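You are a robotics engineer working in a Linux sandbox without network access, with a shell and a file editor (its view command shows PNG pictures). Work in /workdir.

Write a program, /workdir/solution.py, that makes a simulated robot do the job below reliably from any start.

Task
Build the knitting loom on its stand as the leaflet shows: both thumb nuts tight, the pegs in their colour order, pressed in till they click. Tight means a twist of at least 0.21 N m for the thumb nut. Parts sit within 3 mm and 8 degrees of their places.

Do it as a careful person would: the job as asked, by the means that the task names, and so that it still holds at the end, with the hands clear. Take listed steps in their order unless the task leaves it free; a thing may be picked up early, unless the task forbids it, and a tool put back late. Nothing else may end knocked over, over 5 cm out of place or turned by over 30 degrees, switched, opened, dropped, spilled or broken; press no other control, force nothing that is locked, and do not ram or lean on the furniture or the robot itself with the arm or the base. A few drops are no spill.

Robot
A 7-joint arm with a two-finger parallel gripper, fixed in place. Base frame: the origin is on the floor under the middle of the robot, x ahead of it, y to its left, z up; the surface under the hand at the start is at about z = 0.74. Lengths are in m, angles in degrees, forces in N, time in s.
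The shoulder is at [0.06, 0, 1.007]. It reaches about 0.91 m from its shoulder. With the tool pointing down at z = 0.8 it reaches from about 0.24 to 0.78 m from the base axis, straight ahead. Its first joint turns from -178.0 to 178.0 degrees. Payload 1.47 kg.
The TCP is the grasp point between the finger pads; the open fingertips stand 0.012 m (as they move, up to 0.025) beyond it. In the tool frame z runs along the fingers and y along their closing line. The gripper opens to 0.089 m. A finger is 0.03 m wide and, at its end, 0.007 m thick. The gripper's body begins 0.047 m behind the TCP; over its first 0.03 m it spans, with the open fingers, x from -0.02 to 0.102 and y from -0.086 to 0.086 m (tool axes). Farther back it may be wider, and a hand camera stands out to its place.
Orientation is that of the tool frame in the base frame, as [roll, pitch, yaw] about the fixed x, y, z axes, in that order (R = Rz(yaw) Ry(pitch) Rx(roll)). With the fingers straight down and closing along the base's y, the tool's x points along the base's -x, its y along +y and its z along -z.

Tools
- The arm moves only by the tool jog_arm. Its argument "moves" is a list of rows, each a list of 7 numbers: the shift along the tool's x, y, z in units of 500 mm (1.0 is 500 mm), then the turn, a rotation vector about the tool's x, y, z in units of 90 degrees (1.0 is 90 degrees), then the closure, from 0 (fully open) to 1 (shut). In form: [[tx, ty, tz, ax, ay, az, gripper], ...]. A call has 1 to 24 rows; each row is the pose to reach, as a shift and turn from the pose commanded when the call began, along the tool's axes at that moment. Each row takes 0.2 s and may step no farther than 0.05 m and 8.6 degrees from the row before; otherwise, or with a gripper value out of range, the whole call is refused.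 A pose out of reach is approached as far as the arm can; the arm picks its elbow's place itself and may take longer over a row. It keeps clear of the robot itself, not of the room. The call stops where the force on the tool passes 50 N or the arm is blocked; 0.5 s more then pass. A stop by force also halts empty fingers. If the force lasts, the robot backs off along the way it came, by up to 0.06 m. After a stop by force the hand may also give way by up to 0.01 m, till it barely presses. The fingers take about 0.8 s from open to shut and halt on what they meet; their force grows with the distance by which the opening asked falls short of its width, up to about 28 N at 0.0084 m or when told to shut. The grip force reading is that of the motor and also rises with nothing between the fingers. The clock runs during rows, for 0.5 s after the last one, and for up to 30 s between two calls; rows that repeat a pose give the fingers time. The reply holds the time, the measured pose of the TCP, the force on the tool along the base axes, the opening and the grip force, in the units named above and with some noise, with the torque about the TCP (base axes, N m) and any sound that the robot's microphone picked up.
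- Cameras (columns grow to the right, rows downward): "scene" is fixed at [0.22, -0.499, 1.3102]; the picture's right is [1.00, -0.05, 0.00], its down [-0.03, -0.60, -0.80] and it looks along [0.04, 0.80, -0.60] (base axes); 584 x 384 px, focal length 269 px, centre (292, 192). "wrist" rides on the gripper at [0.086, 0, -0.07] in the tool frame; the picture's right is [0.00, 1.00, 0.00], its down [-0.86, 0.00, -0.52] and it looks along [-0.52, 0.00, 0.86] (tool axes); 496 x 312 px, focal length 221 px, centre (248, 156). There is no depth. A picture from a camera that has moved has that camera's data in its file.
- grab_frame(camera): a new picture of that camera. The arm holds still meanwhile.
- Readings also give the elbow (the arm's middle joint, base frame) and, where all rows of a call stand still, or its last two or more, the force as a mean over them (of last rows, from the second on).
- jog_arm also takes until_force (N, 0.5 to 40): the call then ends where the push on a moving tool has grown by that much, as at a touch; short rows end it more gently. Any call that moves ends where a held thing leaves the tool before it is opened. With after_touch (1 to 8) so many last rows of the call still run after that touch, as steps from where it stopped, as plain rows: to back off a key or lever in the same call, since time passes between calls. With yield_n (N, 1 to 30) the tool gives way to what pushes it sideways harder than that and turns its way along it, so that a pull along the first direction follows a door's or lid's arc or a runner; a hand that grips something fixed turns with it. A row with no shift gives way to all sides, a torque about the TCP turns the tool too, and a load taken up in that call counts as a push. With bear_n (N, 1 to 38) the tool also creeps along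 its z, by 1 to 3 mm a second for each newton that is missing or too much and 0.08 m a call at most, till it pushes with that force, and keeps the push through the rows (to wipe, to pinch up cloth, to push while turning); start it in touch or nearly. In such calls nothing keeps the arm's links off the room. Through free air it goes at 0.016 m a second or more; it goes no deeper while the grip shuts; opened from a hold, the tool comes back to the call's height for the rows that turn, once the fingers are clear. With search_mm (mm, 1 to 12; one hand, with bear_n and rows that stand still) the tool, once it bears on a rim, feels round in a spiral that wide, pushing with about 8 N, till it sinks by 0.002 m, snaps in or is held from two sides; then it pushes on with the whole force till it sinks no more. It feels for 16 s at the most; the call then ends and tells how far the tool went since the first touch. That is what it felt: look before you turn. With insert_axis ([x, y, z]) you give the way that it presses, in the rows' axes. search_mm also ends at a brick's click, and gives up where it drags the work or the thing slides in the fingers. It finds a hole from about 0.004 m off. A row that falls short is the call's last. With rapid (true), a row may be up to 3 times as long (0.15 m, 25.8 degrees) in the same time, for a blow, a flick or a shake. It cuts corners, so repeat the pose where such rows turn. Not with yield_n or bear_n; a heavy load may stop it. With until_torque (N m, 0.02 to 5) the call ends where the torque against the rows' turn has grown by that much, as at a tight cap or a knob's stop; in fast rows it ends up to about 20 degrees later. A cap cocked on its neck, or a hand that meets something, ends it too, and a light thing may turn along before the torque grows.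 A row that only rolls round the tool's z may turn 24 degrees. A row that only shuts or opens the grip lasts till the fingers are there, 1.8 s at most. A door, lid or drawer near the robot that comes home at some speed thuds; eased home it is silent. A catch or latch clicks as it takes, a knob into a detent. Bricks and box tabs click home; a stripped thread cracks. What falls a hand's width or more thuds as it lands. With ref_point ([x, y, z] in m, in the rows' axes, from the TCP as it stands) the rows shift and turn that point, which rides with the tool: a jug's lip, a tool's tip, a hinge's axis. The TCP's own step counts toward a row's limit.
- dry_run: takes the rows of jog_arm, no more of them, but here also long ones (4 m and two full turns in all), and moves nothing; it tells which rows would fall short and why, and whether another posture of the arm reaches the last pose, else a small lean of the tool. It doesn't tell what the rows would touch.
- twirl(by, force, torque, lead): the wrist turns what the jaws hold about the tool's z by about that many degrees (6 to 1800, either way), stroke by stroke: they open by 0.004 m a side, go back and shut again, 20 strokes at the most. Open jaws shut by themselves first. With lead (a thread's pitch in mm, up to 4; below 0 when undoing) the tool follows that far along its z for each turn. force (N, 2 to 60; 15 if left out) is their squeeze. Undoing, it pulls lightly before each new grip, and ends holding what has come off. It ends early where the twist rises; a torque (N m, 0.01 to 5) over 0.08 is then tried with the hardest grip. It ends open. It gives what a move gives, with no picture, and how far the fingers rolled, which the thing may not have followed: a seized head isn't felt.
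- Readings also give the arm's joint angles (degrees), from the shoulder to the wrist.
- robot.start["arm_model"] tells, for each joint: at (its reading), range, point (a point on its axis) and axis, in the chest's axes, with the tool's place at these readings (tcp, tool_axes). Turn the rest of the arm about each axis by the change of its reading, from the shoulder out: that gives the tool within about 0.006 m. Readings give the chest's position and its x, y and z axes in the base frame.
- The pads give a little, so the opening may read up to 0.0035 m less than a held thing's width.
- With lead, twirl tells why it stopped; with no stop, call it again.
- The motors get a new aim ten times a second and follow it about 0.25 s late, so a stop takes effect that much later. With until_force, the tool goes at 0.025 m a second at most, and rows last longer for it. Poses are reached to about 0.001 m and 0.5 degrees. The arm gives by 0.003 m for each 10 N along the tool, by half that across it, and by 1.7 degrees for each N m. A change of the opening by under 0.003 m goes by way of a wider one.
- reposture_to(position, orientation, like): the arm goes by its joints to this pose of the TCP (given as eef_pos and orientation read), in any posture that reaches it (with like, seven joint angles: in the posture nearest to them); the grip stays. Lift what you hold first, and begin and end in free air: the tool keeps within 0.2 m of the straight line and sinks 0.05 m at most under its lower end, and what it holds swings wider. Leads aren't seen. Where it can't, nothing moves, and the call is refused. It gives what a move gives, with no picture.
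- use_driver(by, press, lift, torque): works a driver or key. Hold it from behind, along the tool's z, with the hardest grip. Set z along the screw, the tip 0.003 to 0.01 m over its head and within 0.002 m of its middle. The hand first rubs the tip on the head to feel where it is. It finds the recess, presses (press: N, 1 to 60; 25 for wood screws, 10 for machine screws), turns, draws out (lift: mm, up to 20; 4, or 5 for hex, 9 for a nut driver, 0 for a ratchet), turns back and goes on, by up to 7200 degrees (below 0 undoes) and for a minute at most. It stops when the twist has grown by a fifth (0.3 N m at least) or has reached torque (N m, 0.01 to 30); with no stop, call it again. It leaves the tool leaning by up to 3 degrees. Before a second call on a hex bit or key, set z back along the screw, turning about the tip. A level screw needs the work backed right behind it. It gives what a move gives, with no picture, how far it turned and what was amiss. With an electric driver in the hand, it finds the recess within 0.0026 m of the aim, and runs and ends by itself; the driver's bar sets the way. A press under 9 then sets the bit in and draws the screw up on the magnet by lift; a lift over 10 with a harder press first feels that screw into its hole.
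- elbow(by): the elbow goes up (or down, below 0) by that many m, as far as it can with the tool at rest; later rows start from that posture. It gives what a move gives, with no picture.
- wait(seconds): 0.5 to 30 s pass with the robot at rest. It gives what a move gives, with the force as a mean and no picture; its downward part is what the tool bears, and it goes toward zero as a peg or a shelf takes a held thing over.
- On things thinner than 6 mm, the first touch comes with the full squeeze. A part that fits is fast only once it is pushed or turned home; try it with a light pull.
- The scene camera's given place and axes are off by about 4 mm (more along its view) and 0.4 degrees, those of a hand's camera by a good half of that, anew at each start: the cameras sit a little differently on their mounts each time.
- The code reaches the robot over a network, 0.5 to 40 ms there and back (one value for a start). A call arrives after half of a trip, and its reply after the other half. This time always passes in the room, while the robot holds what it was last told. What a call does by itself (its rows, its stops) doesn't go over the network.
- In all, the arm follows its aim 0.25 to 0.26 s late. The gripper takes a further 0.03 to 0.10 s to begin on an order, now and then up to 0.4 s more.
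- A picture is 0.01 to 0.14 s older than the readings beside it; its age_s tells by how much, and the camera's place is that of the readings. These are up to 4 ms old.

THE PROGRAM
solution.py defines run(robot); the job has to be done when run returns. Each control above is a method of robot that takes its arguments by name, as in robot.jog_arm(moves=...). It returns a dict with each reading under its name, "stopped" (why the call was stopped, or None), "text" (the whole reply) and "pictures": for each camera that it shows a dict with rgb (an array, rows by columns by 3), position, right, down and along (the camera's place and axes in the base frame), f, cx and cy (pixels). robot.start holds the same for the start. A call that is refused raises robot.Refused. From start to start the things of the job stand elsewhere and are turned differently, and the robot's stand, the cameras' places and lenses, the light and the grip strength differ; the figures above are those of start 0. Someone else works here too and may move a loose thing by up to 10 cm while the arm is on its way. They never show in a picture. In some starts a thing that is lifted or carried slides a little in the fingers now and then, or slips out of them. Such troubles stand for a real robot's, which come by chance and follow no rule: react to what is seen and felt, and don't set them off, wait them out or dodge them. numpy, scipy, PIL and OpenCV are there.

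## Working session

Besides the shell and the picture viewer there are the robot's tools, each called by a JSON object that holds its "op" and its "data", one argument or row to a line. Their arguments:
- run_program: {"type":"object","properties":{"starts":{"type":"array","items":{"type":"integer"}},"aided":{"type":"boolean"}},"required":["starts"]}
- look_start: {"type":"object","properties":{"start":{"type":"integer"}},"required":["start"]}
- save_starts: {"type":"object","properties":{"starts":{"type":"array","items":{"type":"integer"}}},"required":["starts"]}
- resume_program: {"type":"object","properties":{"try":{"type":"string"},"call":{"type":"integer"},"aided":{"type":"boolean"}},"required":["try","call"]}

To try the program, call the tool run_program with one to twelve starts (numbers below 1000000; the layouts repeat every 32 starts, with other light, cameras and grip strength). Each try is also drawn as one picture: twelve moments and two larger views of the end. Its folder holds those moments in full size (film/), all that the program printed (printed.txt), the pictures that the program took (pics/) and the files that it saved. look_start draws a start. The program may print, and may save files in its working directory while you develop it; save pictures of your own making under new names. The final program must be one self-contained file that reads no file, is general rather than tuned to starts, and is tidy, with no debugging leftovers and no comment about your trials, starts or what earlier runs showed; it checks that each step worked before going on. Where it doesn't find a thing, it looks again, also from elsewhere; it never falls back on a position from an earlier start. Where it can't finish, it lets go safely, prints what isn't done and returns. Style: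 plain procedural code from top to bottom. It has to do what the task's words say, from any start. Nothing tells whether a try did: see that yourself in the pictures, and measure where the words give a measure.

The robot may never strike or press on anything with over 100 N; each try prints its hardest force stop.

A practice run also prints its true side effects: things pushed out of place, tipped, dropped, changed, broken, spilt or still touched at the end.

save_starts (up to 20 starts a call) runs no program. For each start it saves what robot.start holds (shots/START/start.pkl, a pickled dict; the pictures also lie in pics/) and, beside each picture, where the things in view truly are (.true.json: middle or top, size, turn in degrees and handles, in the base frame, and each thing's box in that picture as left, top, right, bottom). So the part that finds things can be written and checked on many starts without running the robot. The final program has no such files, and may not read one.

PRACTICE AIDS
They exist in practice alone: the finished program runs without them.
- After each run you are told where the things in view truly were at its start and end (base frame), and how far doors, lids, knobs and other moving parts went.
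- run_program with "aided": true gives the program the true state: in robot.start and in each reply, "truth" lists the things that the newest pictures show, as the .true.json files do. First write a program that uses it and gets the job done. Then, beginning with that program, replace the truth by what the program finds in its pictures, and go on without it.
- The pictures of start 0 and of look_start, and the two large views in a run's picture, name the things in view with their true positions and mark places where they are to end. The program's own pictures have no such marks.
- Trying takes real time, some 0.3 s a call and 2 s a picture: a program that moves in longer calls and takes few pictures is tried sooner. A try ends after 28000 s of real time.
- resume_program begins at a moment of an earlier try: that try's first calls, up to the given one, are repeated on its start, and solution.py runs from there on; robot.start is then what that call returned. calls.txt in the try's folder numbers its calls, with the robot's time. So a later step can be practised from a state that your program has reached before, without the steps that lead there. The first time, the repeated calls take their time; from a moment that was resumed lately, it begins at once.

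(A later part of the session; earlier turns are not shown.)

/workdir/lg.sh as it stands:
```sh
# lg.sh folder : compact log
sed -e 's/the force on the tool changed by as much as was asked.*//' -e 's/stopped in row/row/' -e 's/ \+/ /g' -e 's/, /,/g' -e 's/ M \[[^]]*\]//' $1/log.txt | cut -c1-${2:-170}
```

```bash
cd /workdir && sh lg.sh runs/039_start328 200 | cut -c1-200 | head -150
```

```text
98s c63 a19 stand [-0.06 0.15 0. ] 0.06 0.98 1.78
98s c63 a19 MOVE wsleeve(0.147,-0.126,0.037 t0 az158) lean 0 w 20 open 30 -> wsleeve(-0.103,0.050,0.054 t0 az-98) built 70 real 255
103s c67 a20 confirm wsleeve(0.147,-0.126,0.037 t0 az158) [0.35 0.03 0. ] 0.00 0.86 0.99
110s c73 a20 at [0.7 0.5 0.5] F [0.3,0.3,-0.3] w 29.9
112s c74 a20 shut [ 1. 0.4 -0.8] F [-0.1,-0.3,0.3] w 20.0
116s c78 a21 held (0.84 0.86 0.96) [ 2.54 0.2 -2.83] 0.97
116s c78 a21 hover stand 0.34 0.98 0.99
117s c79 a21 over [-0.1 0. 0.2] F [-0.1,-0.6,-0.7] w 20.0
120s c80 a21 down [ -0.2 0.2 -10.9] d=7.9 F [-0.2,-0.3,0.4] w 20.0
126s c82 a21 lower [-0.2 0.1 0.5] d=0.5 F [-0.1,0.2,0.8] w 20.0 row 9: 
127s c83 a21 open F [-0.6,-0.5,-0.8] w 28.1
135s c90 a23 stand [-0.03 -0.05 0. ] 0.00 0.98 1.65
135s c90 a23 inspect wsleeve(-0.103,0.050,0.054 t0 az-93) 0.81 2.07
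135s c90 a23 MOVE wsleeve(-0.060,-0.123,0.036 t0 az-121) lean 0 w 20 open 30 -> wsleeve(0.107,0.051,0.054 t0 az-93) built 71 real 309
140s c94 a24 confirm wsleeve(-0.060,-0.123,0.036 t0 az-121) [0.13 0.7 0. ] 0.00 0.87 0.98
147s c99 a24 at [ 0.5 -0.3 -0.2] F [0.3,0.7,-0.1] w 29.6
148s c100 a24 shut [ 0.9 0.6 -0.2] F [0.3,-0.2,0.8] w 20.2
152s c104 a25 held (0.86 0.90 1.01) [ 2.22 0.2 -3.47] 0.47
152s c104 a25 hover stand 0.92 0.98 0.95
154s c105 a25 over [-0.2 -0.3 -0.6] F [-0.3,-0.4,0.2] w 20.2
157s c106 a25 down [ -0.8 0. -11.1] d=8.1 F [0.8,0.4,0.5] w 20.2
163s c108 a25 lower [0.3 0.2 0.4] d=0.4 F [-0.1,0.4,0.0] w 20.2 row 7: 
164s c109 a25 open F [-0.6,0.8,-0.7] w 28.0
172s c116 a27 stand [-0.05 -0.02 0. ] 0.00 0.98 1.59
172s c116 a27 inspect wsleeve(-0.103,0.050,0.054 t0 az-88) 0.82 2.06
172s c116 a27 inspect wsleeve(0.107,0.051,0.054 t0 az-88) 0.79 2.07
172s c116 a27 MOVE wring(-0.317,-0.036,0.015 t7 az179) lean 0 w 31 open 46 -> wring(0.002,0.051,0.089 t0 az-88) built 78 real 357
182s c123 a28 at [ 0.6 -0. -0.1] F [1.0,-0.4,0.3] w 46.0
184s c124 a28 shut [ 0.5 -0. -0.1] F [0.2,0.3,-0.3] w 30.6
186s c126 a28 INJECT wring(-0.212,0.024,0.148 t4 az168)
192s c132 a29 TROUBLE the ring isn't in the grip
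204s c141 a31 stand [ 0.26 -0.43 0. ] 0.01 0.98 1.62
210s c147 a33 search 0 4 16
224s c162 a38 search 1 9 16
284s c217 a56 search 2 18 17
292s c223 a58 stand [-0.18 -0.01 0. ] 0.05 0.98 1.60
292s c223 a58 inspect wsleeve(-0.103,0.050,0.054 t0 az-78) 0.90 0.67
292s c223 a58 inspect wsleeve(0.107,0.051,0.054 t0 az-78) 0.81 2.07
292s c223 a58 MOVE wring(-0.190,0.006,0.027 t7 az179) lean 0 w 31 open 46 -> wring(0.002,0.050,0.089 t0 az-78) built 77 real 521
303s c229 a59 at [0.2 0.1 0. ] F [-0.4,0.5,-0.4] w 46.1
304s c230 a59 shut [0.2 0.3 0.1] F [0.1,0.6,0.2] w 30.7
309s c235 a60 held 9 [ 0.35 1.08 -0.13] 0.21
309s c235 a60 hover stand 2.21 0.99 0.35
311s c236 a60 over [0.3 0.2 0.2] F [0.4,0.4,-1.3] w 30.7
314s c237 a60 down [ -0.3 0.6 -10. ] d=7.0 F [-0.2,-0.1,0.0] w 30.7
316s c239 a60 lower [-0.3 0.8 13.7] d=13.8 F [-0.6,-0.4,0.7] w 30.7 row 4: 
318s c240 a60 again d=0.2 F [-0.9,-0.6,1.2] w 30.7 row 4: 
324s c241 a60 feel [-1.1 -0.3 -1.4] d=-0.4 F [-1.1,-0.5,0.7] w 30.7 the tool went since the first touch: [-0.0009,-0.001,-0.0147] row 3: it sank and bears again,or is held from two sides; the commande
325s c242 a60 lower [-1. -0.2 -1.5] d=-0.4 F [-0.1,0.1,-0.6] w 30.7 row 3: 
326s c243 a60 open F [0.8,-0.2,-0.6] w 43.6
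334s c250 a62 stand [-0.45 0.07 0. ] -0.06 0.98 0.75
334s c250 a62 ring 20 [-0. 0.17 0.35] -0.12
334s c250 a62 inspect wsleeve(-0.103,0.050,0.054 t0 az-74) 0.37 0.00
334s c250 a62 inspect wsleeve(0.107,0.050,0.054 t0 az-74) 0.00 0.00
334s c250 a62 inspect wring(0.002,0.050,0.089 t0 az-83) 0.92 0.97
334s c250 a62 MOVE ynut(0.010,-0.180,0.007 t0 az-43) lean 0 w 28 open 38 -> ynut(-0.103,0.050,0.103 t0 az-74) built 73 real 578
340s c254 a63 confirm ynut(0.010,-0.180,0.007 t0 az-43) [ 0.16 -0.08 0. ] 0.00 0.91 1.02
344s c256 a63 at [ 0.1 0.3 -0.3] F [-0.3,-0.4,-0.1] w 37.8
346s c257 a63 shut [ 0.1 0.3 -0.2] F [0.0,-0.2,0.0] w 27.6
350s c259 a63 INJECT ynut(-0.057,-0.004,0.121 t1 az-14)
356s c265 a64 TROUBLE the nut isn't in the grip
366s c274 a66 stand [-0.48 -0.34 0. ] -0.07 0.98 0.80
366s c274 a66 ring 20 [ 0.33 0.31 -0. ] 0.09
382s c285 a68 search 0 4 17
391s c291 a70 stand [0.12 0.22 0. ] 0.01 0.98 0.80
391s c291 a70 ring 20 [ 0.04 0.01 -0.05] -0.02
391s c291 a70 inspect wsleeve(-0.103,0.050,0.054 t0 az-68) 0.71 0.01
391s c291 a70 inspect wsleeve(0.107,0.050,0.054 t0 az-68) 0.50 0.01
391s c291 a70 inspect wring(0.002,0.050,0.089 t0 az-18) 0.92 0.95
391s c291 a70 MOVE ynut(0.131,-0.175,0.007 t0 az23) lean 0 w 28 open 38 -> ynut(-0.103,0.050,0.103 t0 az-68) built 78 real 646
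398s c295 a71 confirm ynut(0.131,-0.175,0.007 t0 az23) [ 0.22 -0.18 0. ] 0.00 0.94 1.00
402s c297 a71 at [ 0.2 -0.4 0.2] F [-0.4,-0.2,-0.5] w 37.9
404s c298 a71 shut [ 0.1 -0.4 0.2] F [0.0,0.1,0.1] w 27.4
409s c303 a72 held (0.88 0.92 1.00) [ 2.29 0.44 -2.13] 1.19
409s c303 a72 hover stand 0.42 0.98 0.48
413s c308 a72 over [-0.8 -0.5 -0.5] F [-0.4,-0.1,-0.4] w 27.4
416s c309 a72 down [ -0. -0.3 -10.7] d=7.7 F [0.0,-0.3,-0.7] w 27.4
418s c310 a72 lower [-0.3 -0.9 7.8] d=0.5 F [-1.5,-1.0,-0.6] w 27.4 row 4: 
419s c311 a72 open F [-0.8,-0.2,0.5] w 35.9
427s c319 a74 stand [-0.05 0.06 0. ] 0.10 0.98 0.77
427s c319 a74 ring 19 [-0.31 -0.29 0.15] -0.05
431s c323 a75 come over 0 0.87 0.99
488s c329 a75 twirl [ 0.4 -0.2 -2.3] F [0.8,0.6,-0.1] w 41.2 fingers rolled: 900.0 strokes: 6
550s c330 a75 twirl [-0.1 -0.4 -5.7] F [-0.1,-0.1,-0.7] w 41.2 fingers rolled: 900.0 strokes: 6
595s c331 a75 twirl [ 0.2 -0.6 -6.9] F [0.1,1.1,-0.4] w 41.8 fingers rolled: 408.0 strokes: 5 stopped: the twist at the wrist rose to the torque asked for
604s c339 a77 stand [ 0.51 -0.21 0. ] 0.05 0.98 0.76
604s c339 a77 ring 20 [-0.18 0.01 -0.21] -0.08
604s c339 a77 inspect wsleeve(-0.103,0.049,0.054 t0 az-57) 0.40 0.01
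604s c339 a77 inspect wsleeve(0.107,0.050,0.054 t0 az-57) 0.33 0.00
604s c339 a77 inspect wring(0.002,0.050,0.089 t0 az22) 0.92 0.94
604s c339 a77 MOVE ynut(-0.063,-0.010,0.034 t180 az-170) lean 110 w 28 open 38 -> ynut(-0.200,-0.070,0.023 t90 az-78) rest 402 real 917
616s c345 a78 confirm ynut(-0.063,-0.010,0.034 t180 az-170) [-2.6 -0.01 0. ] 0.00 0.83 1.02
621s c347 a78 at [-0. -0.1 0.3] F [-0.1,0.5,-0.8] w 38.0
622s c348 a78 shut [-0. 0. 0.5] F [-0.1,0.6,0.3] w 25.5
628s c352 a79 held (0.87 0.91 0.96) [ 0.67 -0.11 -2.25] 0.35
634s c354 a79 lower [ 0.4 0.2 -1.2] d=-1.2 F [0.0,-0.1,-0.2] w 25.5 row 9: 
635s c355 a79 open F [0.0,0.2,-0.7] w 35.6
644s c363 a81 search 0 2 17
652s c370 a83 stand [-0.55 -0.24 0. ] -0.11 0.98 0.80
652s c370 a83 ring 18 [0.48 0.38 0.04] 0.12
652s c370 a83 inspect wsleeve(-0.103,0.049,0.054 t0 az-51) 0.62 0.01
652s c370 a83 inspect wsleeve(0.107,0.050,0.054 t0 az-51) 0.20 0.00
652s c370 a83 inspect wring(0.002,0.050,0.089 t0 az17) 0.92 0.92
652s c370 a83 MOVE ynut(-0.200,-0.069,0.023 t92 az-78) lean 70 w 28 open 38 -> ynut(-0.240,0.030,0.023 t90 az-77) rest 354 real 973
660s c374 a84 confirm ynut(-0.200,-0.069,0.023 t92 az-78) [-0.47 -0.17 0. ] 0.29 0.90 0.96
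667s c379 a84 at [ 0.3 -0.4 0.3] F [-0.2,0.4,0.0] w 38.1
668s c380 a84 shut [-0. -0.2 0.3] F [0.4,0.9,0.5] w 25.4
673s c384 a85 held (0.90 0.90 0.90) [ 0.89 -0.01 -0.29] 1.25
678s c386 a85 lower [ 0.9 -0.6 0.3] d=0.3 F [0.2,-0.7,0.4] w 25.4 row 9: 
679s c387 a85 open F [-0.3,-0.3,-0.1] w 35.8
688s c395 a87 search 0 2 17
694s c401 a89 stand [-0.08 -0.02 0. ] 0.05 0.98 0.84
694s c401 a89 ring 20 [ 0.03 -0.01 0.2 ] -0.07
694s c401 a89 inspect wsleeve(-0.103,0.049,0.054 t0 az-47) 0.65 0.02
694s c401 a89 inspect wsleeve(0.107,0.050,0.054 t0 az-47) 0.35 0.01
694s c401 a89 inspect wring(0.002,0.050,0.089 t0 az26) 0.92 0.92
694s c401 a89 MOVE ynut(-0.239,0.030,0.023 t91 az-74) lean 110 w 28 open 38 -> ynut(-0.200,-0.070,0.023 t90 az-78) rest 356 real 1023
703s c405 a90 confirm ynut(-0.239,0.030,0.023 t91 az-74) [0.07 0.96 0. ] 1.45 0.91 1.01
708s c408 a90 at [-0.2 0.1 0.6] F [-0.3,0.2,0.4] w 38.0
709s c409 a90 shut [0. 0.1 0.7] F [-0.5,0.4,0.5] w 25.7
714s c413 a91 held (0.92 0.93 0.98) [ 0.29 0.58 -1.35] 0.94
719s c415 a91 lower [ 0.6 -0.6 -0.2] d=-0.2 F [0.0,0.7,0.5] w 25.7 row 7: 
720s c416 a91 open F [-0.2,-1.4,-0.6] w 36.1
729s c424 a93 search 0 2 17
736s c431 a95 stand [ 0.19 -0.12 0. ] -0.17 0.98 0.80
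736s c431 a95 ring 18 [-0.12 -0.04 -0.13] 0.18
736s c431 a95 inspect wsleeve(-0.103,0.049,0.054 t0 az-45) 0.62 0.01
736s c431 a95 inspect wsleeve(0.107,0.049,0.054 t0 az-45) 0.38 0.01
736s c431 a95 inspect wring(0.002,0.050,0.089 t0 az35) 0.92 0.92
736s c431 a95 MOVE ynut(-0.199,-0.072,0.023 t92 az-79) lean 70 w 28 open 38 -> ynut(-0.260,0.010,0.023 t90 az-74) rest 341 real 1074
747s c435 a96 confirm ynut(-0.199,-0.072,0.023 t92 az-79) [-0.66 0. 0. ] 0.66 0.91 0.96
751s c437 a96 at [ 0.2 0.4 -0.2] F [0.1,-0.4,-0.1] w 37.7
752s c438 a96 shut [ 0.1 0.3 -0.2] F [-0.2,-0.3,-0.1] w 25.4
757s c442 a97 held (0.89 0.90 0.91) [ 0.86 -0.03 -0.29] 1.20
762s c444 a97 lower [-0. -0.1 -0.1] d=-0.1 F [-0.2,-0.2,-0.7] w 25.4 row 9: 
763s c445 a97 open F [0.7,0.1,-0.6] w 36.0
771s c453 a99 search 0 2 17
778s c459 a101 stand [-0.11 -0.07 0. ] 0.23 0.98 0.84
778s c459 a101 ring 20 [ 0.17 0.09 -0.07] -0.20
778s c459 a101 inspect wsleeve(-0.103,0.049,0.054 t0 az-43) 0.74 0.02
778s c459 a101 inspect wsleeve(0.107,0.050,0.054 t0 az-43) 0.38 0.01
778s c459 a101 inspect wring(0.002,0.050,0.089 t0 az40) 0.92 0.93
778s c459 a101 MOVE ynut(-0.260,0.010,0.023 t91 az-73) lean 110 w 28 open 38 -> ynut(-0.200,-0.070,0.023 t90 az-78) rest 355 real 1123
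788s c463 a102 confirm ynut(-0.260,0.010,0.023 t91 az-73) [-0.2 0.86 0. ] 0.40 0.91 1.01
793s c465 a102 at [ 0.4 -0.3 -0.2] F [-0.2,-0.6,0.1] w 37.9
794s c466 a102 shut [ 0.3 -0.4 -0.1] F [-1.2,0.4,0.6] w 25.9
798s c470 a103 held (0.91 0.92 0.98) [ 1.13 0.35 -1.47] 1.03
803s c472 a103 lower [ 0.1 -0.3 -0.2] d=-0.2 F [-0.4,-0.2,-0.2] w 25.9 row 8: 
804s c473 a103 open F [-0.4,0.3,0.0] w 35.8
813s c481 a105 search 0 2 17
```

```bash
cd /workdir && sh lg.sh runs/039_start328 200 | grep -E "MOVE|TROUBLE|INJECT|NOWAY" | cut -c1-170 | sed -n 8,80p; wc -l src/*
```

```text
350s c259 a63 INJECT ynut(-0.057,-0.004,0.121 t1 az-14)
356s c265 a64 TROUBLE the nut isn't in the grip
391s c291 a70 MOVE ynut(0.131,-0.175,0.007 t0 az23) lean 0 w 28 open 38 -> ynut(-0.103,0.050,0.103 t0 az-68) built 78 real 646
604s c339 a77 MOVE ynut(-0.063,-0.010,0.034 t180 az-170) lean 110 w 28 open 38 -> ynut(-0.200,-0.070,0.023 t90 az-78) rest 402 real 917
652s c370 a83 MOVE ynut(-0.200,-0.069,0.023 t92 az-78) lean 70 w 28 open 38 -> ynut(-0.240,0.030,0.023 t90 az-77) rest 354 real 973
694s c401 a89 MOVE ynut(-0.239,0.030,0.023 t91 az-74) lean 110 w 28 open 38 -> ynut(-0.200,-0.070,0.023 t90 az-78) rest 356 real 1023
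736s c431 a95 MOVE ynut(-0.199,-0.072,0.023 t92 az-79) lean 70 w 28 open 38 -> ynut(-0.260,0.010,0.023 t90 az-74) rest 341 real 1074
778s c459 a101 MOVE ynut(-0.260,0.010,0.023 t91 az-73) lean 110 w 28 open 38 -> ynut(-0.200,-0.070,0.023 t90 az-78) rest 355 real 1123
822s c488 a107 MOVE ynut(-0.199,-0.071,0.023 t91 az-79) lean 70 w 28 open 38 -> ynut(-0.240,0.030,0.023 t90 az-77) rest 354 real 1171
863s c516 a113 MOVE ynut(-0.240,0.031,0.023 t92 az-75) lean 110 w 28 open 38 -> ynut(-0.200,-0.070,0.023 t90 az-78) rest 354 real 1221
905s c546 a119 MOVE ynut(-0.200,-0.070,0.023 t91 az-79) lean 70 w 28 open 38 -> ynut(-0.240,0.030,0.023 t90 az-77) rest 354 real 1270
948s c578 a125 MOVE ynut(-0.240,0.031,0.023 t91 az-75) lean 110 w 28 open 38 -> ynut(-0.200,-0.070,0.023 t90 az-78) rest 355 real 1321
989s c607 a131 MOVE ynut(-0.199,-0.071,0.023 t91 az-79) lean 70 w 28 open 38 -> ynut(-0.240,0.030,0.023 t90 az-77) rest 354 real 1374
1030s c638 a137 MOVE ynut(-0.241,0.030,0.023 t91 az-75) lean 110 w 28 open 38 -> ynut(-0.200,-0.070,0.023 t90 az-78) rest 354 real 1425
1075s c671 a143 MOVE ynut(-0.200,-0.071,0.023 t91 az-79) lean 70 w 28 open 38 -> ynut(-0.240,0.030,0.023 t90 az-77) rest 354 real 1480
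1115s c700 a149 MOVE ynut(-0.240,0.030,0.023 t91 az-76) lean 70 w 28 open 38 -> ynut(-0.200,-0.070,0.023 t90 az-78) rest 354 real 1530
1160s c733 a155 MOVE ynut(-0.200,-0.070,0.023 t91 az-76) lean 70 w 28 open 38 -> ynut(-0.240,0.030,0.023 t90 az-77) rest 355 real 1581
1200s c762 a161 MOVE ynut(-0.241,0.030,0.023 t91 az-74) lean 110 w 28 open 38 -> ynut(-0.200,-0.070,0.023 t90 az-78) rest 355 real 1628
1242s c793 a167 MOVE ynut(-0.199,-0.070,0.023 t91 az-77) lean 70 w 28 open 38 -> ynut(-0.240,0.030,0.023 t90 az-77) rest 354 real 1679
1282s c821 a173 MOVE ynut(-0.239,0.031,0.023 t91 az-75) lean 110 w 28 open 38 -> ynut(-0.200,-0.070,0.023 t90 az-78) rest 355 real 1731
1328s c854 a179 MOVE ynut(-0.200,-0.070,0.023 t92 az-78) lean 70 w 28 open 38 -> ynut(-0.240,0.030,0.023 t90 az-77) rest 352 real 1786
1370s c886 a185 MOVE ynut(-0.240,0.031,0.023 t91 az-75) lean 110 w 28 open 38 -> ynut(-0.200,-0.070,0.023 t90 az-78) rest 355 real 1835
1411s c916 a191 MOVE ynut(-0.200,-0.070,0.023 t91 az-79) lean 70 w 28 open 38 -> ynut(-0.240,0.030,0.023 t90 az-77) rest 354 real 1888
1449s c944 a197 MOVE ynut(-0.240,0.030,0.023 t92 az-77) lean 70 w 28 open 38 -> ynut(-0.200,-0.070,0.023 t90 az-78) rest 355 real 1937
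1493s c976 a203 MOVE ynut(-0.200,-0.070,0.023 t91 az-77) lean 70 w 28 open 38 -> ynut(-0.240,0.030,0.023 t90 az-77) rest 354 real 1991
1533s c1005 a209 MOVE ynut(-0.241,0.031,0.023 t91 az-75) lean 110 w 28 open 38 -> ynut(-0.200,-0.070,0.023 t90 az-78) rest 354 real 2043
1575s c1034 a215 MOVE ynut(-0.199,-0.070,0.023 t92 az-79) lean 70 w 28 open 38 -> ynut(-0.240,0.030,0.023 t90 az-77) rest 353 real 2096
1616s c1066 a221 MOVE ynut(-0.241,0.031,0.023 t91 az-75) lean 110 w 28 open 38 -> ynut(-0.200,-0.070,0.023 t90 az-78) rest 355 real 2154
1660s c1097 a227 MOVE ynut(-0.200,-0.071,0.023 t91 az-79) lean 70 w 28 open 38 -> ynut(-0.240,0.030,0.023 t90 az-77) rest 354 real 2207
1700s c1125 a233 MOVE ynut(-0.240,0.031,0.023 t92 az-75) lean 110 w 28 open 38 -> ynut(-0.200,-0.070,0.023 t90 az-78) rest 354 real 2250
1743s c1154 a239 MOVE ynut(-0.200,-0.069,0.023 t92 az-79) lean 70 w 28 open 38 -> ynut(-0.240,0.030,0.023 t90 az-77) rest 353 real 2295
1786s c1185 a245 MOVE ynut(-0.239,0.030,0.024 t108 az-77) lean 120 w 28 open 38 -> ynut(-0.200,-0.070,0.023 t90 az-78) rest 353 real 2342
1825s c1213 a251 MOVE ynut(-0.202,-0.058,0.016 t0 az-64) lean 0 w 28 open 38 -> ynut(0.107,0.050,0.103 t0 az-25) built 71 real 2388
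2040s c1264 a258 MOVE ppeg(0.316,0.028,0.024 t0 az-94) lean 0 w 14 open 24 -> ppeg(0.055,0.064,0.109 t0 az-21) built 74 real 2641
2076s c1289 a260 MOVE ppeg(0.350,0.031,0.024 t0 az153) lean -10 w 14 open 24 -> ppeg(-0.012,0.103,0.110 t0 az-21) built 101 real 2683
2093s c1302 a261 INJECT ppeg(0.098,0.107,0.142 t0 az97)
2099s c1308 a262 TROUBLE the peg isn't in the grip
2121s c1324 a266 MOVE ppeg(0.175,0.169,0.024 t0 az-41) lean -15 w 14 open 24 -> ppeg(0.017,-0.003,0.110 t0 az-20) built 108 real 2730
2154s c1343 a268 MOVE ppeg(0.112,-0.059,0.016 t88 az40) lean -60 w 14 open 24 -> ppeg(-0.012,0.103,0.109 t0 az-20) built 139 real 2770
2427s c1497 a293 MOVE ppeg(0.157,0.148,0.007 t89 az-3) lean 90 w 47 open 57 -> ppeg(-0.260,-0.030,0.016 t90 az152) rest 343 real 3082
2443s c1504 a294 TROUBLE the peg isn't in the grip
2468s c1522 a298 MOVE ppeg(0.153,0.150,0.007 t90 az-3) lean 90 w 47 open 57 -> ppeg(-0.260,-0.030,0.016 t90 az152) rest 351 real 3126
2508s c1547 a302 MOVE ppeg(-0.260,-0.031,0.016 t85 az153) lean -45 w 14 open 24 -> ppeg(-0.051,0.036,0.109 t0 az-19) built 118 real 3170
2544s c1571 a304 MOVE tpeg(0.085,-0.173,0.024 t0 az21) lean 0 w 14 open 24 -> tpeg(-0.036,0.011,0.109 t0 az-19) built 65 real 3227
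2577s c1594 a306 MOVE tpeg(0.359,-0.111,0.024 t0 az-153) lean 0 w 14 open 24 -> tpeg(0.041,0.089,0.109 t0 az-19) built 64 real 3272
2607s c1614 a308 MOVE tpeg(0.364,-0.044,0.024 t0 az-115) lean 0 w 14 open 24 -> tpeg(0.041,0.011,0.109 t0 az-19) built 65 real 3313
2635s c1634 a310 MOVE tpeg(0.306,0.064,0.015 t91 az-18) lean 120 w 11 open 24 -> tpeg(-0.200,-0.070,0.016 t90 az-78) rest 323 real 3355
2678s c1663 a314 MOVE tpeg(-0.199,-0.069,0.015 t86 az-78) lean 45 w 14 open 24 -> tpeg(-0.037,0.089,0.109 t0 az-19) built 140 real 3395
2711s c1684 a316 MOVE ypeg(0.210,-0.163,0.024 t0 az-24) lean 0 w 14 open 24 -> ypeg(0.055,0.036,0.109 t0 az-19) built 65 real 3452
2744s c1710 a318 MOVE ypeg(0.345,-0.003,0.024 t0 az-170) lean 0 w 14 open 24 -> ypeg(-0.051,0.065,0.109 t0 az-19) built 64 real 3509
2774s c1733 a320 MOVE ypeg(0.265,-0.131,0.016 t87 az-148) lean 30 w 11 open 24 -> ypeg(-0.012,-0.003,0.109 t0 az-19) built 145 real 3564
2813s c1758 a322 MOVE ypeg(0.302,-0.064,0.016 t85 az111) lean -120 w 14 open 19 -> ypeg(-0.200,-0.070,0.016 t90 az102) rest 427 real 3627
2855s c1785 a326 MOVE ypeg(-0.199,-0.071,0.015 t87 az103) lean -60 w 14 open 24 -> ypeg(0.182,-0.019,0.035 t0 az0) rest 203 real 3667
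2891s c1806 a328 MOVE ypeg(0.182,-0.019,0.035 t0 az0) lean 0 w 14 open 24 -> ypeg(0.017,0.104,0.109 t0 az-19) built 84 real 3707
   137 src/a_head.py
   135 src/b_room.py
   223 src/c_arm.py
   129 src/d_cam.py
    96 src/e_cal.py
   424 src/f_find.py
   193 src/g_look.py
   383 src/h_plan.py
   348 src/i_do.py
   143 src/j_run.py
    43 src/z_dev.py
  2254 total
```

```bash
cd /workdir && cat src/h_plan.py
```

```text
# ---------------------------------------------------------------- planning

def pad_point(lean, bite):
    """Where a leaning part's axis passes, from the middle of the fingertips, if a pad's corner goes bite beyond it."""
    side, ahead = -np.sign(lean) * np.cos(np.radians(lean)).round(6), abs(np.sin(np.radians(lean)))
    inset = bite / (abs(side) + ahead)
    return np.array([np.sign(side) * (PAD_HALF - inset), 0, -inset])


@functools.lru_cache
def holds(kind, fine=False):
    """Ways to hold a part: its pose in the tool's axes, the grip's width, and a cost."""
    if kind == "ring":
        poses = [(turn([0, 1, 0], 180) @ turn(UP, 90 * side - around), side, around)
                 for around in (90, 75, 105, 60, 120) for side in (-1, 1)]
        return [{"p": np.array([0, -0.055 * side, reach_of_tips(0.031) + 0.002]), "R": R, "width": 0.031,
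                 "span": 0.036, "lean": 0, "cost": abs(around - 90)} for R, side, around in poses]
    along = np.arange(0, LENGTH[kind], 0.0005)
    radii = np.interp(along, *np.vstack(PROFILE[kind]).T)
    span = 2 * radii.max()
    found = [{"p": (reach_of_tips(span) + height) * UP, "R": turn([0, 1, 0], 180), "width": span, "span": span,
              "lean": 0, "cost": 8 * k} for k, height in enumerate(TIPS_AT[kind])]
    heights = np.arange(0.012, LENGTH[kind] - 0.003, 0.002) if fine else GRIP_AT[kind]
    grips = [(lean, pad_point(lean, bite), height) for lean in LEANS for bite in (0.009, 0.0045) for height in heights]
    if kind == "nut":
        grips += [(lean, np.array([x, 0, -0.0035]), 0.0095) for lean in [0, *LEANS] for x in (0, -0.008, 0.008)]
        grips += [(lean, np.array([x, 0, -0.0035]), 0.007) for lean in LEANS if abs(lean) > 90 for x in (-0.011, 0.011)]
    if kind == "peg":
        grips += [(lean, -depth * UP, PEG_HEAD) for lean in (10, -10, 20, -20) for depth in (0.005, 0.02)]
    for lean, point, height in grips:
        R = turn([0, 1, 0], 180 + lean)
        x, _, z = (point + np.outer(along - height, R[:, 2])).T
        inside = np.minimum(PAD_HALF - np.abs(x), -z)
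        surely, maybe = (radii[inside > margin].max(initial=0) for margin in (0.0015, -0.0015))
        if surely > 0.37 * span and maybe - surely < 0.0002:
            contact = 0.0005 * np.sum((inside > 0) & (radii > surely - 0.0002))
            cost = 15 + 0.2 * min(abs(lean), 180 - abs(lean)) + 1500 * max(0.015 - contact, 0)
            found.append({"p": point + reach_of_tips(2 * surely) * UP - height * R[:, 2], "R": R, "width": 2 * surely,
                          "span": span, "lean": lean, "cost": cost})
    for lean, side in itertools.product((45, 60, 90, 120, 135), (-1, 1)):  # by both ends, as the part lies
        R = turn([0, 1, 0], 90 + lean) @ axes_along([0, side, 0.05 * (kind == "peg")])
        point = pad_point(lean, 0.3 * span) + reach_of_tips(LENGTH[kind]) * UP
        found.append({"p": point - LENGTH[kind] / 2 * R[:, 2], "R": R, "width": LENGTH[kind], "span": LENGTH[kind],
                      "lean": 90, "cost": 70})
    return found


def symmetries(part):
    """The sets of axes that leave a part as it is."""
    if part["kind"] == "ring":
        return part["R"] @ turn(UP, [0, 180])
    axes = ROOM["stand"]["R"] if part["R"][2, 2] > 0.99999 else axes_along(part["R"][:, 2])
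    axes = axes @ turn(UP, np.arange(0, 360, 15))
    return np.vstack([axes, axes @ turn([1, 0, 0], 180)]) if part["kind"] == "sleeve" else axes


def failed_at(p, R):
    """Which of some tool poses are much like one that has failed."""
    alike = np.zeros(len(p), bool)
    for place, axes in ROOM.get("failed", []):
        alike |= (np.linalg.norm(p - place, axis=1) < 0.004) & ((R * axes).sum((1, 2)) > 2.96)
    return alike


def in_reach(p, R):
    return np.linalg.norm(p - 0.25 * R[:, :, 2] - ARM["points"][0], axis=1) < WRIST_REACH


def wrist_free(q, bodies):
    """In which of some postures the camera, the wrist and the forearm have room."""
    return arm_clearance(q, hand(0.0)[-8:], bodies) > 0.008


def stances(part, options, bodies, gap, slide=False):
    """For each hold, the best pose for the hand to take or leave a part in, with a free way in.

    That way comes from above, or it slides in along the fingers, as under the ring."""
    turns, rise = symmetries(part), 0.09 if slide else part.get("rise", 0.06)
    which = np.repeat(np.arange(len(options)), len(turns))
    R = np.vstack([turns @ hold["R"].T for hold in options])
    centres = np.array([middle(dict(hold, kind=part["kind"])) for hold in options])
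    p = middle(part) - np.einsum("nij,nj->ni", R, centres[which])
    way = unit(UP - R[:, :, 1] * R[:, 2:, 1])
    spans, widths = np.array([[hold["span"], hold["width"]] for hold in options]).round(3)[which].T
    steep = (R[:, 2, 2] < (-0.12 if slide else -0.3)) & (np.abs(R[:, 2, 1]) < 0.55)
    room = np.where(steep & in_reach(p, R) & ~failed_at(p, R), 0.008, 0.0)
    if slide:
        way = unit(0.15 * way - R[:, :, 2])
        for lift in (0.015, 0.03, 0.05, 0.07):
            drawn_out = sweep_of(part_balls(part) * [1, 1, 1, 0.8], part["p"] + lift * way, part["R"])
            room[clearance(drawn_out, bodies) < 0] = 0
    for openings, lifts in ((spans + gap, (0, 0.01, 0.025, *[0.05] * slide, rise)), (widths, (0, 0.015))):
        for opening, lift in itertools.product(np.unique(openings), lifts):
            k = np.flatnonzero((openings == opening) & (room > 0.15 * gap))
            if len(k):
                shapes = spread(hand(round(opening, 3)), p[k] + lift * way[k], R[k])
                room[k] = np.minimum(room[k], clearance(shapes, bodies, 0.008))
    k = np.flatnonzero(room > 0.15 * gap)
    best = [{"cost": np.inf}] * len(options)
    if len(k) == 0:
        return best
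    low, fine = posture(p[k], R[k])
    high, also = solve(p[k] + rise * way[k], R[k], low, 6)
    fine &= also & (np.abs(high - low).max(1) < 45) & wrist_free(low, bodies) & wrist_free(high, bodies)
    costs = (0.3 * np.maximum(awkwardness(low), awkwardness(high)) + 4000 * (0.008 - room[k])
             + 1.2 * angle(way[k], UP) + 0.03 * np.abs(high - NOW["q"]).max(1))
    for i, j in zip(np.flatnonzero(fine), k[fine]):
        if costs[i] < best[which[j]]["cost"]:
            best[which[j]] = {"cost": costs[i], "p": p[j], "R": R[j], "way": rise * way[j], "q": high[i],
                              "hold": options[which[j]], "opening": spans[j] + gap}
    return best


def leaving(place, options, bodies):
    """The stances for leaving a part at a place.

    Where the loom is cramped, the fingers open less, and let go of a peg when it is half way in."""
    found = stances(place, options, bodies, LEAVE_GAP)
    wanting = [k for k, stance in enumerate(found) if "hold" not in stance]
    if wanting and place["built"]:
        short = PIN_DEPTH / 2 * (place["kind"] == "peg")
        place = dict(place, p=place["p"] + short * UP, rise=place["rise"] - short)
        for k, stance in zip(wanting, stances(place, [options[k] for k in wanting], bodies, NARROW_GAP)):
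            found[k] = dict(stance, cost=stance["cost"] + 60, cramped=True)
    return found


def loom_places(kind, colour):
    """Where the parts of a kind and colour belong. "entry" is how far over its seat a part meets the rod or hole."""
    stand, sleeve = ROOM["stand"], LENGTH["sleeve"]
    if kind == "peg":
        ring = ([part for part in PARTS if part["kind"] == "ring" and part["built"]] or loom_places("ring", "wood"))[0]
        entry, points = PIN_DEPTH, placed(ring, PEG_HOLES[np.array(ROOM["plan"]) == colour] - PIN_DEPTH * UP)
    else:
        height = {"sleeve": 0, "ring": sleeve, "nut": sleeve + RING_HEIGHT}[kind]
        offsets = [0] if kind == "ring" else [-ROD_OFFSET, ROD_OFFSET]
        entry, points = ROD_LENGTH - height, placed(stand, [[offset, 0, height] for offset in offsets])
    return [{"kind": kind, "colour": colour, "built": True, "p": p, "R": stand["R"], "entry": entry,
             "rise": 0.055 if kind == "peg" else entry + 0.015, "number": k} for k, p in enumerate(points)]


def vacant(kind, colour):
    return [place for place in loom_places(kind, colour) if not any(
        part["built"] and part["kind"] == kind and np.linalg.norm(part["p"] - place["p"]) < 0.012 for part in PARTS)]


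def loose(kind=None, colour=None):
    return [part for part in PARTS
            if not part["built"] and kind in (None, part["kind"]) and colour in (None, part["colour"])]


def room_around(points, bodies):
    return clearance(balls(points, 0)[:, None], bodies, 0.08)


def rack_places(part):
    """The handiest free holes in the racks, where a peg can be stood up."""
    points = placed(ROOM["board"], RACK_HOLES)
    room = room_around(points, [body for other in PARTS for body in part_solids(other)])
    worth = room - 0.3 * np.abs(np.linalg.norm(points - ARM["points"][0], axis=1) - 0.55)
    return [dict(part, p=points[k] - PIN_DEPTH * UP, R=np.eye(3), entry=PIN_DEPTH)
            for k in np.argsort(-worth) if room[k] > 0.012][:5] * (part["kind"] == "peg")


def rest_places(part, steady=True):
    """Poses, standing and lying, for a part on the two roomiest level spots. A peg isn't steady on its pin."""
    size = 0.125 if part["kind"] == "ring" else 0.035
    points = placed(ROOM["board"], grid(np.arange(-0.42, 0.43, 0.02), np.arange(-0.11, 0.14, 0.02), [0]))
    points[:, 2] = floor_under(points)
    rims = (points[:, None] + min(size, 0.06) * turn(UP, np.arange(0, 360, 45))[:, 0]).reshape(-1, 3)
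    level = np.abs(floor_under(rims) - rims[:, 2]).reshape(-1, 8).max(1) < 0.001
    bodies = [body for body in obstacles(NOW["held"] and part)
              if body["p"][2] + body["half"][2] > ROOM["board"]["p"][2] + 0.015]
    room = clearance(balls(points + 0.01 * UP, size)[:, None], bodies, 0.06)
    worth = room - 0.2 * np.abs(np.linalg.norm(points - ARM["points"][0], axis=1) - 0.55) - 0.4 * near_edge(points)
    worth[~level | (room < 0)] = -np.inf
    places = []
    for slant in (0, 45):
        spot, out = points[worth.argmax()], outward(points[worth.argmax()])
        if worth.max() == -np.inf:
            break
        worth[np.linalg.norm(points - spot, axis=1) < 0.07] = -np.inf
        if part["kind"] == "ring":
            places.append(dict(part, p=spot))
            continue
        centre = spot + np.vstack(PROFILE[part["kind"]])[:, 1].max() * UP
        places += standing(part, spot) * (part["kind"] != "peg" or not steady)
        places += [dict(part, p=centre - axis * LENGTH[part["kind"]] / 2, R=axes_along(axis))
                   for axis in turn(UP, slant + np.arange(0, 360, 90)) @ out]
    return [dict(place, entry=0) for place in places]


def lies_flat(part):
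    rim = part["p"] + 0.014 * turn(UP, np.arange(0, 360, 45))[:, 0]
    return part["R"][2, 2] > 0.999 and np.abs(floor_under(rim) - part["p"][2]).max() < 0.002


def place_costs(places, options):
    """What it costs to leave or take a part at each of the places with each of the holds."""
    costs = np.zeros((len(places), len(options)))
    for k, place in enumerate(places):
        costs[k] = [stance["cost"] for stance in leaving(place, options, obstacles())]
        if place["built"]:
            costs[k] += [LEAN_COST[place["kind"]] if hold["lean"] else 0 for hold in options]
        elif place["R"][2, 2] < 0.5:
            costs[k] += 30
    return costs


def can_take(part, bodies, gap, fine=False):
    return min(stance["cost"] for stance in stances(part, holds(part["kind"], fine), bodies, gap)) < np.inf


def plan(parts, goals):
    """The first move of the cheapest chain that brings one of the parts to a goal, by way of rests if need be."""
    kind, best = parts[0]["kind"], None
    for tier, gap in enumerate((WIDE_GAP, WIDE_GAP, NARROW_GAP, NARROW_GAP)):
        options, slide = [hold for hold in holds(kind) if hold["lean"] == 0 or tier > 0], tier == 3
        if gap == NARROW_GAP:
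            usable = sum((stances(part, holds(kind, True), obstacles(part), gap, slide) for part in parts), [])
            options += [stance["hold"] for stance in sorted(usable, key=lambda s: s["cost"])[:30] if "hold" in stance]
        takes = [stances(part, options, obstacles(part), gap, slide) for part in parts]
        extra = np.array([hold["cost"] for hold in options]) + MOVE_COST
        first = np.array([[stance["cost"] for stance in row] for row in takes]) + extra + 4000 * (WIDE_GAP - gap)
        if first.min() == np.inf or not goals:
            continue
        places, costs = [], np.zeros((0, len(options)))
        for stage, more in enumerate((goals, rack_places(parts[0]), rest_places(parts[0]))[:3 if tier else 1]):
            places, costs = places + more, np.vstack([costs, place_costs(more, options)])
            ahead = np.r_[np.zeros(len(goals)), np.full(len(places) - len(goals), np.inf)]
            for _ in range(3):
                ahead = np.minimum(ahead, (costs + extra + (costs + ahead[:, None]).min(0)).min(1))
            totals = first[:, None] + costs + ahead[:, None]
            for part, total in zip(parts, totals):
                if kind == "nut" and goals[0]["built"] and not lies_flat(part):
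                    total[:len(goals)] = np.inf
            i, j, k = np.unravel_index(totals.argmin(), totals.shape)
            if totals.min() < (best["cost"] if best else np.inf):
                best = {"cost": totals.min(), "part": parts[i], "take": takes[i][k], "goal": places[j]}
            if best and best["cost"] < GOOD_ENOUGH * (1, 1.6, 3)[stage]:
                return best
    return best


def sweep_of(shape, points, R):
    return spread(shape, points, np.tile(R, (len(points), 1, 1)))


@functools.lru_cache
def push_styles():
    """Groups of ways to push along x, the best first: the fingers' opening, the tool's axes and their costs.

    Fingers that stand a little apart guide a round end between them; shut ones get into more corners."""
    tilts = np.vstack([[0, 0], grid([8, 15, 22, 30, 38, 45, 60, 75], np.arange(0, 360, 45))])
    axes = np.vstack([turn(turn(UP, toward)[:, 1], tilt) @ turn([0, 1, 0], 180) @ turn(UP, np.arange(0, 360, 45))
                      for tilt, toward in tilts])
    tilt, facing = angle(axes[:, :, 2], -UP), np.degrees(np.arccos(np.abs(axes[:, 0]).max(1).clip(0, 1)))
    costs = 0.4 * tilt + 0.8 * facing
    grooved = (np.abs(axes[:, 1, 1]) > 0.999) & (tilt < 35)
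    groups = np.array_split([k for k in np.argsort(costs) if facing[k] < 46], 12)
    return [(PUSH_OPENING, axes[grooved], costs[grooved])] + [(0.0, axes[k], costs[k] + 15) for k in groups]


def first_touch(shapes, way, shape):
    """How far each row of balls can go along a way before it meets a shape."""
    along = shape[:, :3] @ way - shapes[..., :3] @ way[:, None]
    across = sum((shape[:, :3] @ side - shapes[..., :3] @ side[:, None]) ** 2 for side in (UP, np.cross(UP, way)))
    overlap = (shape[:, 3] + shapes[..., 3:]) ** 2 - across
    return np.where(overlap > 0, along - np.sqrt(np.abs(overlap)), 1.0).min((1, 2))


def push_path(part, spot, way, length, bodies):
    """The best way for the fingers to shove a spot of a part that far along a level way, or None."""
    frame, floor = np.stack([way, np.cross(UP, way), UP], 1), floor_under(middle(part)[None])[0]
    offsets = grid([0], np.arange(-0.009, 0.01, 0.0015), (0.0015, 0.0035, 0.0055, 0.0077, 0.010))
    skin = sweep_of(part_balls(part), part["p"][None], part["R"])[0] + [0, 0, 0, 0.0025]
    stops = np.vstack([[[0, 0], [1, 0]], grid([0, 1], [1, 0.5, 0.2]), grid(np.arange(1, 9) / 9, [0])])
    for opening, axes, costs in push_styles():
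        shape = hand(opening)
        tips = shape[:, 2] > reach_of_tips(opening) - 0.0125
        R, offset = np.repeat(frame @ axes, len(offsets), 0), np.tile(offsets, (len(axes), 1))
        p = spot + offset @ frame.T - reach_of_tips(opening) * R[:, :, 2]
        p[:, 2] = floor + offset[:, 2] - (R[:, 2] @ shape[tips, :3].T - shape[tips, 3]).min(1)
        p += np.outer(first_touch(spread(shape[tips], p, R), way, skin), way)
        slack = first_touch(spread(hand(0.0)[tips], p, R), way, skin - [0, 0, 0, 0.006])
        shift, entry = np.outer(length + slack - 0.003, way), -0.07 * R[:, :, 2]
        room = np.where((slack < 0.025) & in_reach(p, R) & ~failed_at(p, R), 0.006, 0)
        for stride, (pushed, lifted) in [*zip((7, 7), stops), *zip(itertools.repeat(1), stops)]:
            k = np.flatnonzero(room >= 0.002)
            shapes = spread(shape[::-stride], (p + pushed * shift + lifted * entry)[k], R[k])
            room[k] = np.minimum(room[k], clearance(shapes, bodies + part_solids(part) * int(pushed == 0), 0.006))
        costs = np.repeat(costs, len(offsets)) + 5000 * (offset[:, 2] - room) + 500 * np.abs(offset[:, 1])
        k = np.where(room < 0.002, np.inf, costs).reshape(len(axes), -1).argmin(1) + len(offsets) * np.arange(len(axes))
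        k = k[room[k] >= 0.002]
        if len(k) == 0:
            continue
        q, fine = posture(p[k] + entry[k], R[k])
        fine &= wrist_free(q, bodies)
        for end in (p[k], p[k] + shift[k]):
            there, reached = solve(end, R[k], q, 10)
            fine &= reached & (np.abs(there - q).max(1) < 60) & wrist_free(there, bodies)
        costs = np.where(fine, costs[k] + 0.3 * awkwardness(q) + 600 * length, np.inf)
        if fine.any():
            best = k[costs.argmin()]
            return {"cost": costs.min(), "part": part, "opening": opening, "p": p[best], "R": R[best],
                    "q": q[costs.argmin()], "way": entry[best], "shift": shift[best],
                    "swept": sweep_of(shape, p[best] + stops @ [shift[best], entry[best]], R[best])}
    return None


def shoved(part, share, shift):
    """Where a part comes to lie if shoved at that share of its length: an end swings round the other one."""
    if share == 0.5:
        return dict(part, p=part["p"] + shift)
    length = LENGTH[part["kind"]]
    axis = unit(part["R"][:, 2] * length * (2 * share - 1) + shift) * np.sign(share - 0.5)
    return dict(part, p=placed(part, [0, 0, share * length]) + shift - share * length * axis, R=axes_along(axis))


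def plan_push(part, bodies, later):
    """The best straight push past the bodies toward where a part can be gripped amid the later ones, or None."""
    yaws = np.r_[bearing(ROOM["board"]["R"][:, 0]) + np.arange(0, 360, 45),
                 bearing(part["R"][:, 2]) + np.arange(0, 360, 90)]
    slim, shoves = part_balls(part) * [1, 1, 1, 0.6], []
    for shares in ([0.5], [0.15, 0.85])[:1 if part["kind"] in ("ring", "nut") else 2]:
        for share, way in itertools.product(shares, turn(UP, yaws)[:, :, 0]):
            spot = part["p"] + 2 * share * (middle(part) - part["p"])
            lengths = np.arange(0, 0.17, 0.01) if share == 0.5 else np.arange(0, 0.04, 0.005)
            poses = [shoved(part, share, length * way) for length in lengths]
            gaps = clearance(spread(slim, *(np.array([pose[key] for pose in poses]) for key in "pR")), bodies)
            free = np.minimum.accumulate(gaps) > min(gaps[0], 0) - 0.001
            free &= within(ROOM["board"], spot + np.outer(lengths, way))[:, 1] > -0.135
            if not free[2] or push_path(part, spot, way, lengths[2], bodies) is None:
                continue
            first = next((k for k in range(1, free.sum()) if can_take(poses[k], later, WIDE_GAP, share != 0.5)), None)
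            if first is None:
                continue
            whole = lengths[min(first + 1, free.sum() - 1)]
            for done in (1, 0.6, 0.3):
                shove, shift = push_path(part, spot, way, done * whole, bodies), done * whole * way
                if shove:
                    after = shoved(part, share, shift)
                    shove["after"] = after #dev
                    ends = done == 1 or push_path(after, spot + shift, way, (1 - done) * whole, bodies)
                    shoves.append(dict(shove, cost=shove["cost"] + 200 * (1 - done) + (0 if ends else 300)))
                    break
        if shoves:
            return min(shoves, key=lambda shove: shove["cost"])
    return None


def plan_aside(part, swept):
    """A move that takes a part to a rest out of the way of some balls, or None."""
    rests = [place for place in rack_places(part) + rest_places(part)
             if clearance(swept, part_solids(place)).min() > 0.012]
    return plan([part], rests)


def plan_freeing(part, later):
    """A push or a move of a neighbour that helps to get at a part, or None."""
    fixed = obstacles(*loose())
    stance = min(stances(part, holds(part["kind"], True), later, NARROW_GAP), key=lambda stance: stance["cost"])
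    if "hold" in stance:
        way_in = stance["p"] + np.outer([0, 0.2, 0.5, 1], stance["way"])
        swept = sweep_of(hand(round(stance["opening"], 3)), way_in, stance["R"])
    else:
        shove = plan_push(part, obstacles(part), later)
        if shove:
            return shove
        shove = plan_push(part, fixed, later)
        if shove is None:
            return None
        shares = np.linspace(0, 1, len(shove["swept"]))
        lane = sweep_of(part_balls(part), part["p"] + np.outer(shares, shove["shift"]), part["R"])
        swept = np.concatenate([shove["swept"], lane], 1)
    others = [other for other in loose() if other is not part]
    for gap, k in sorted((clearance(swept, part_solids(other)).min(), k) for k, other in enumerate(others)):
        action = gap < 0.01 and (plan_aside(others[k], swept) or plan_push(others[k], obstacles(others[k]), later))
        if action:
            return action
    return None
```

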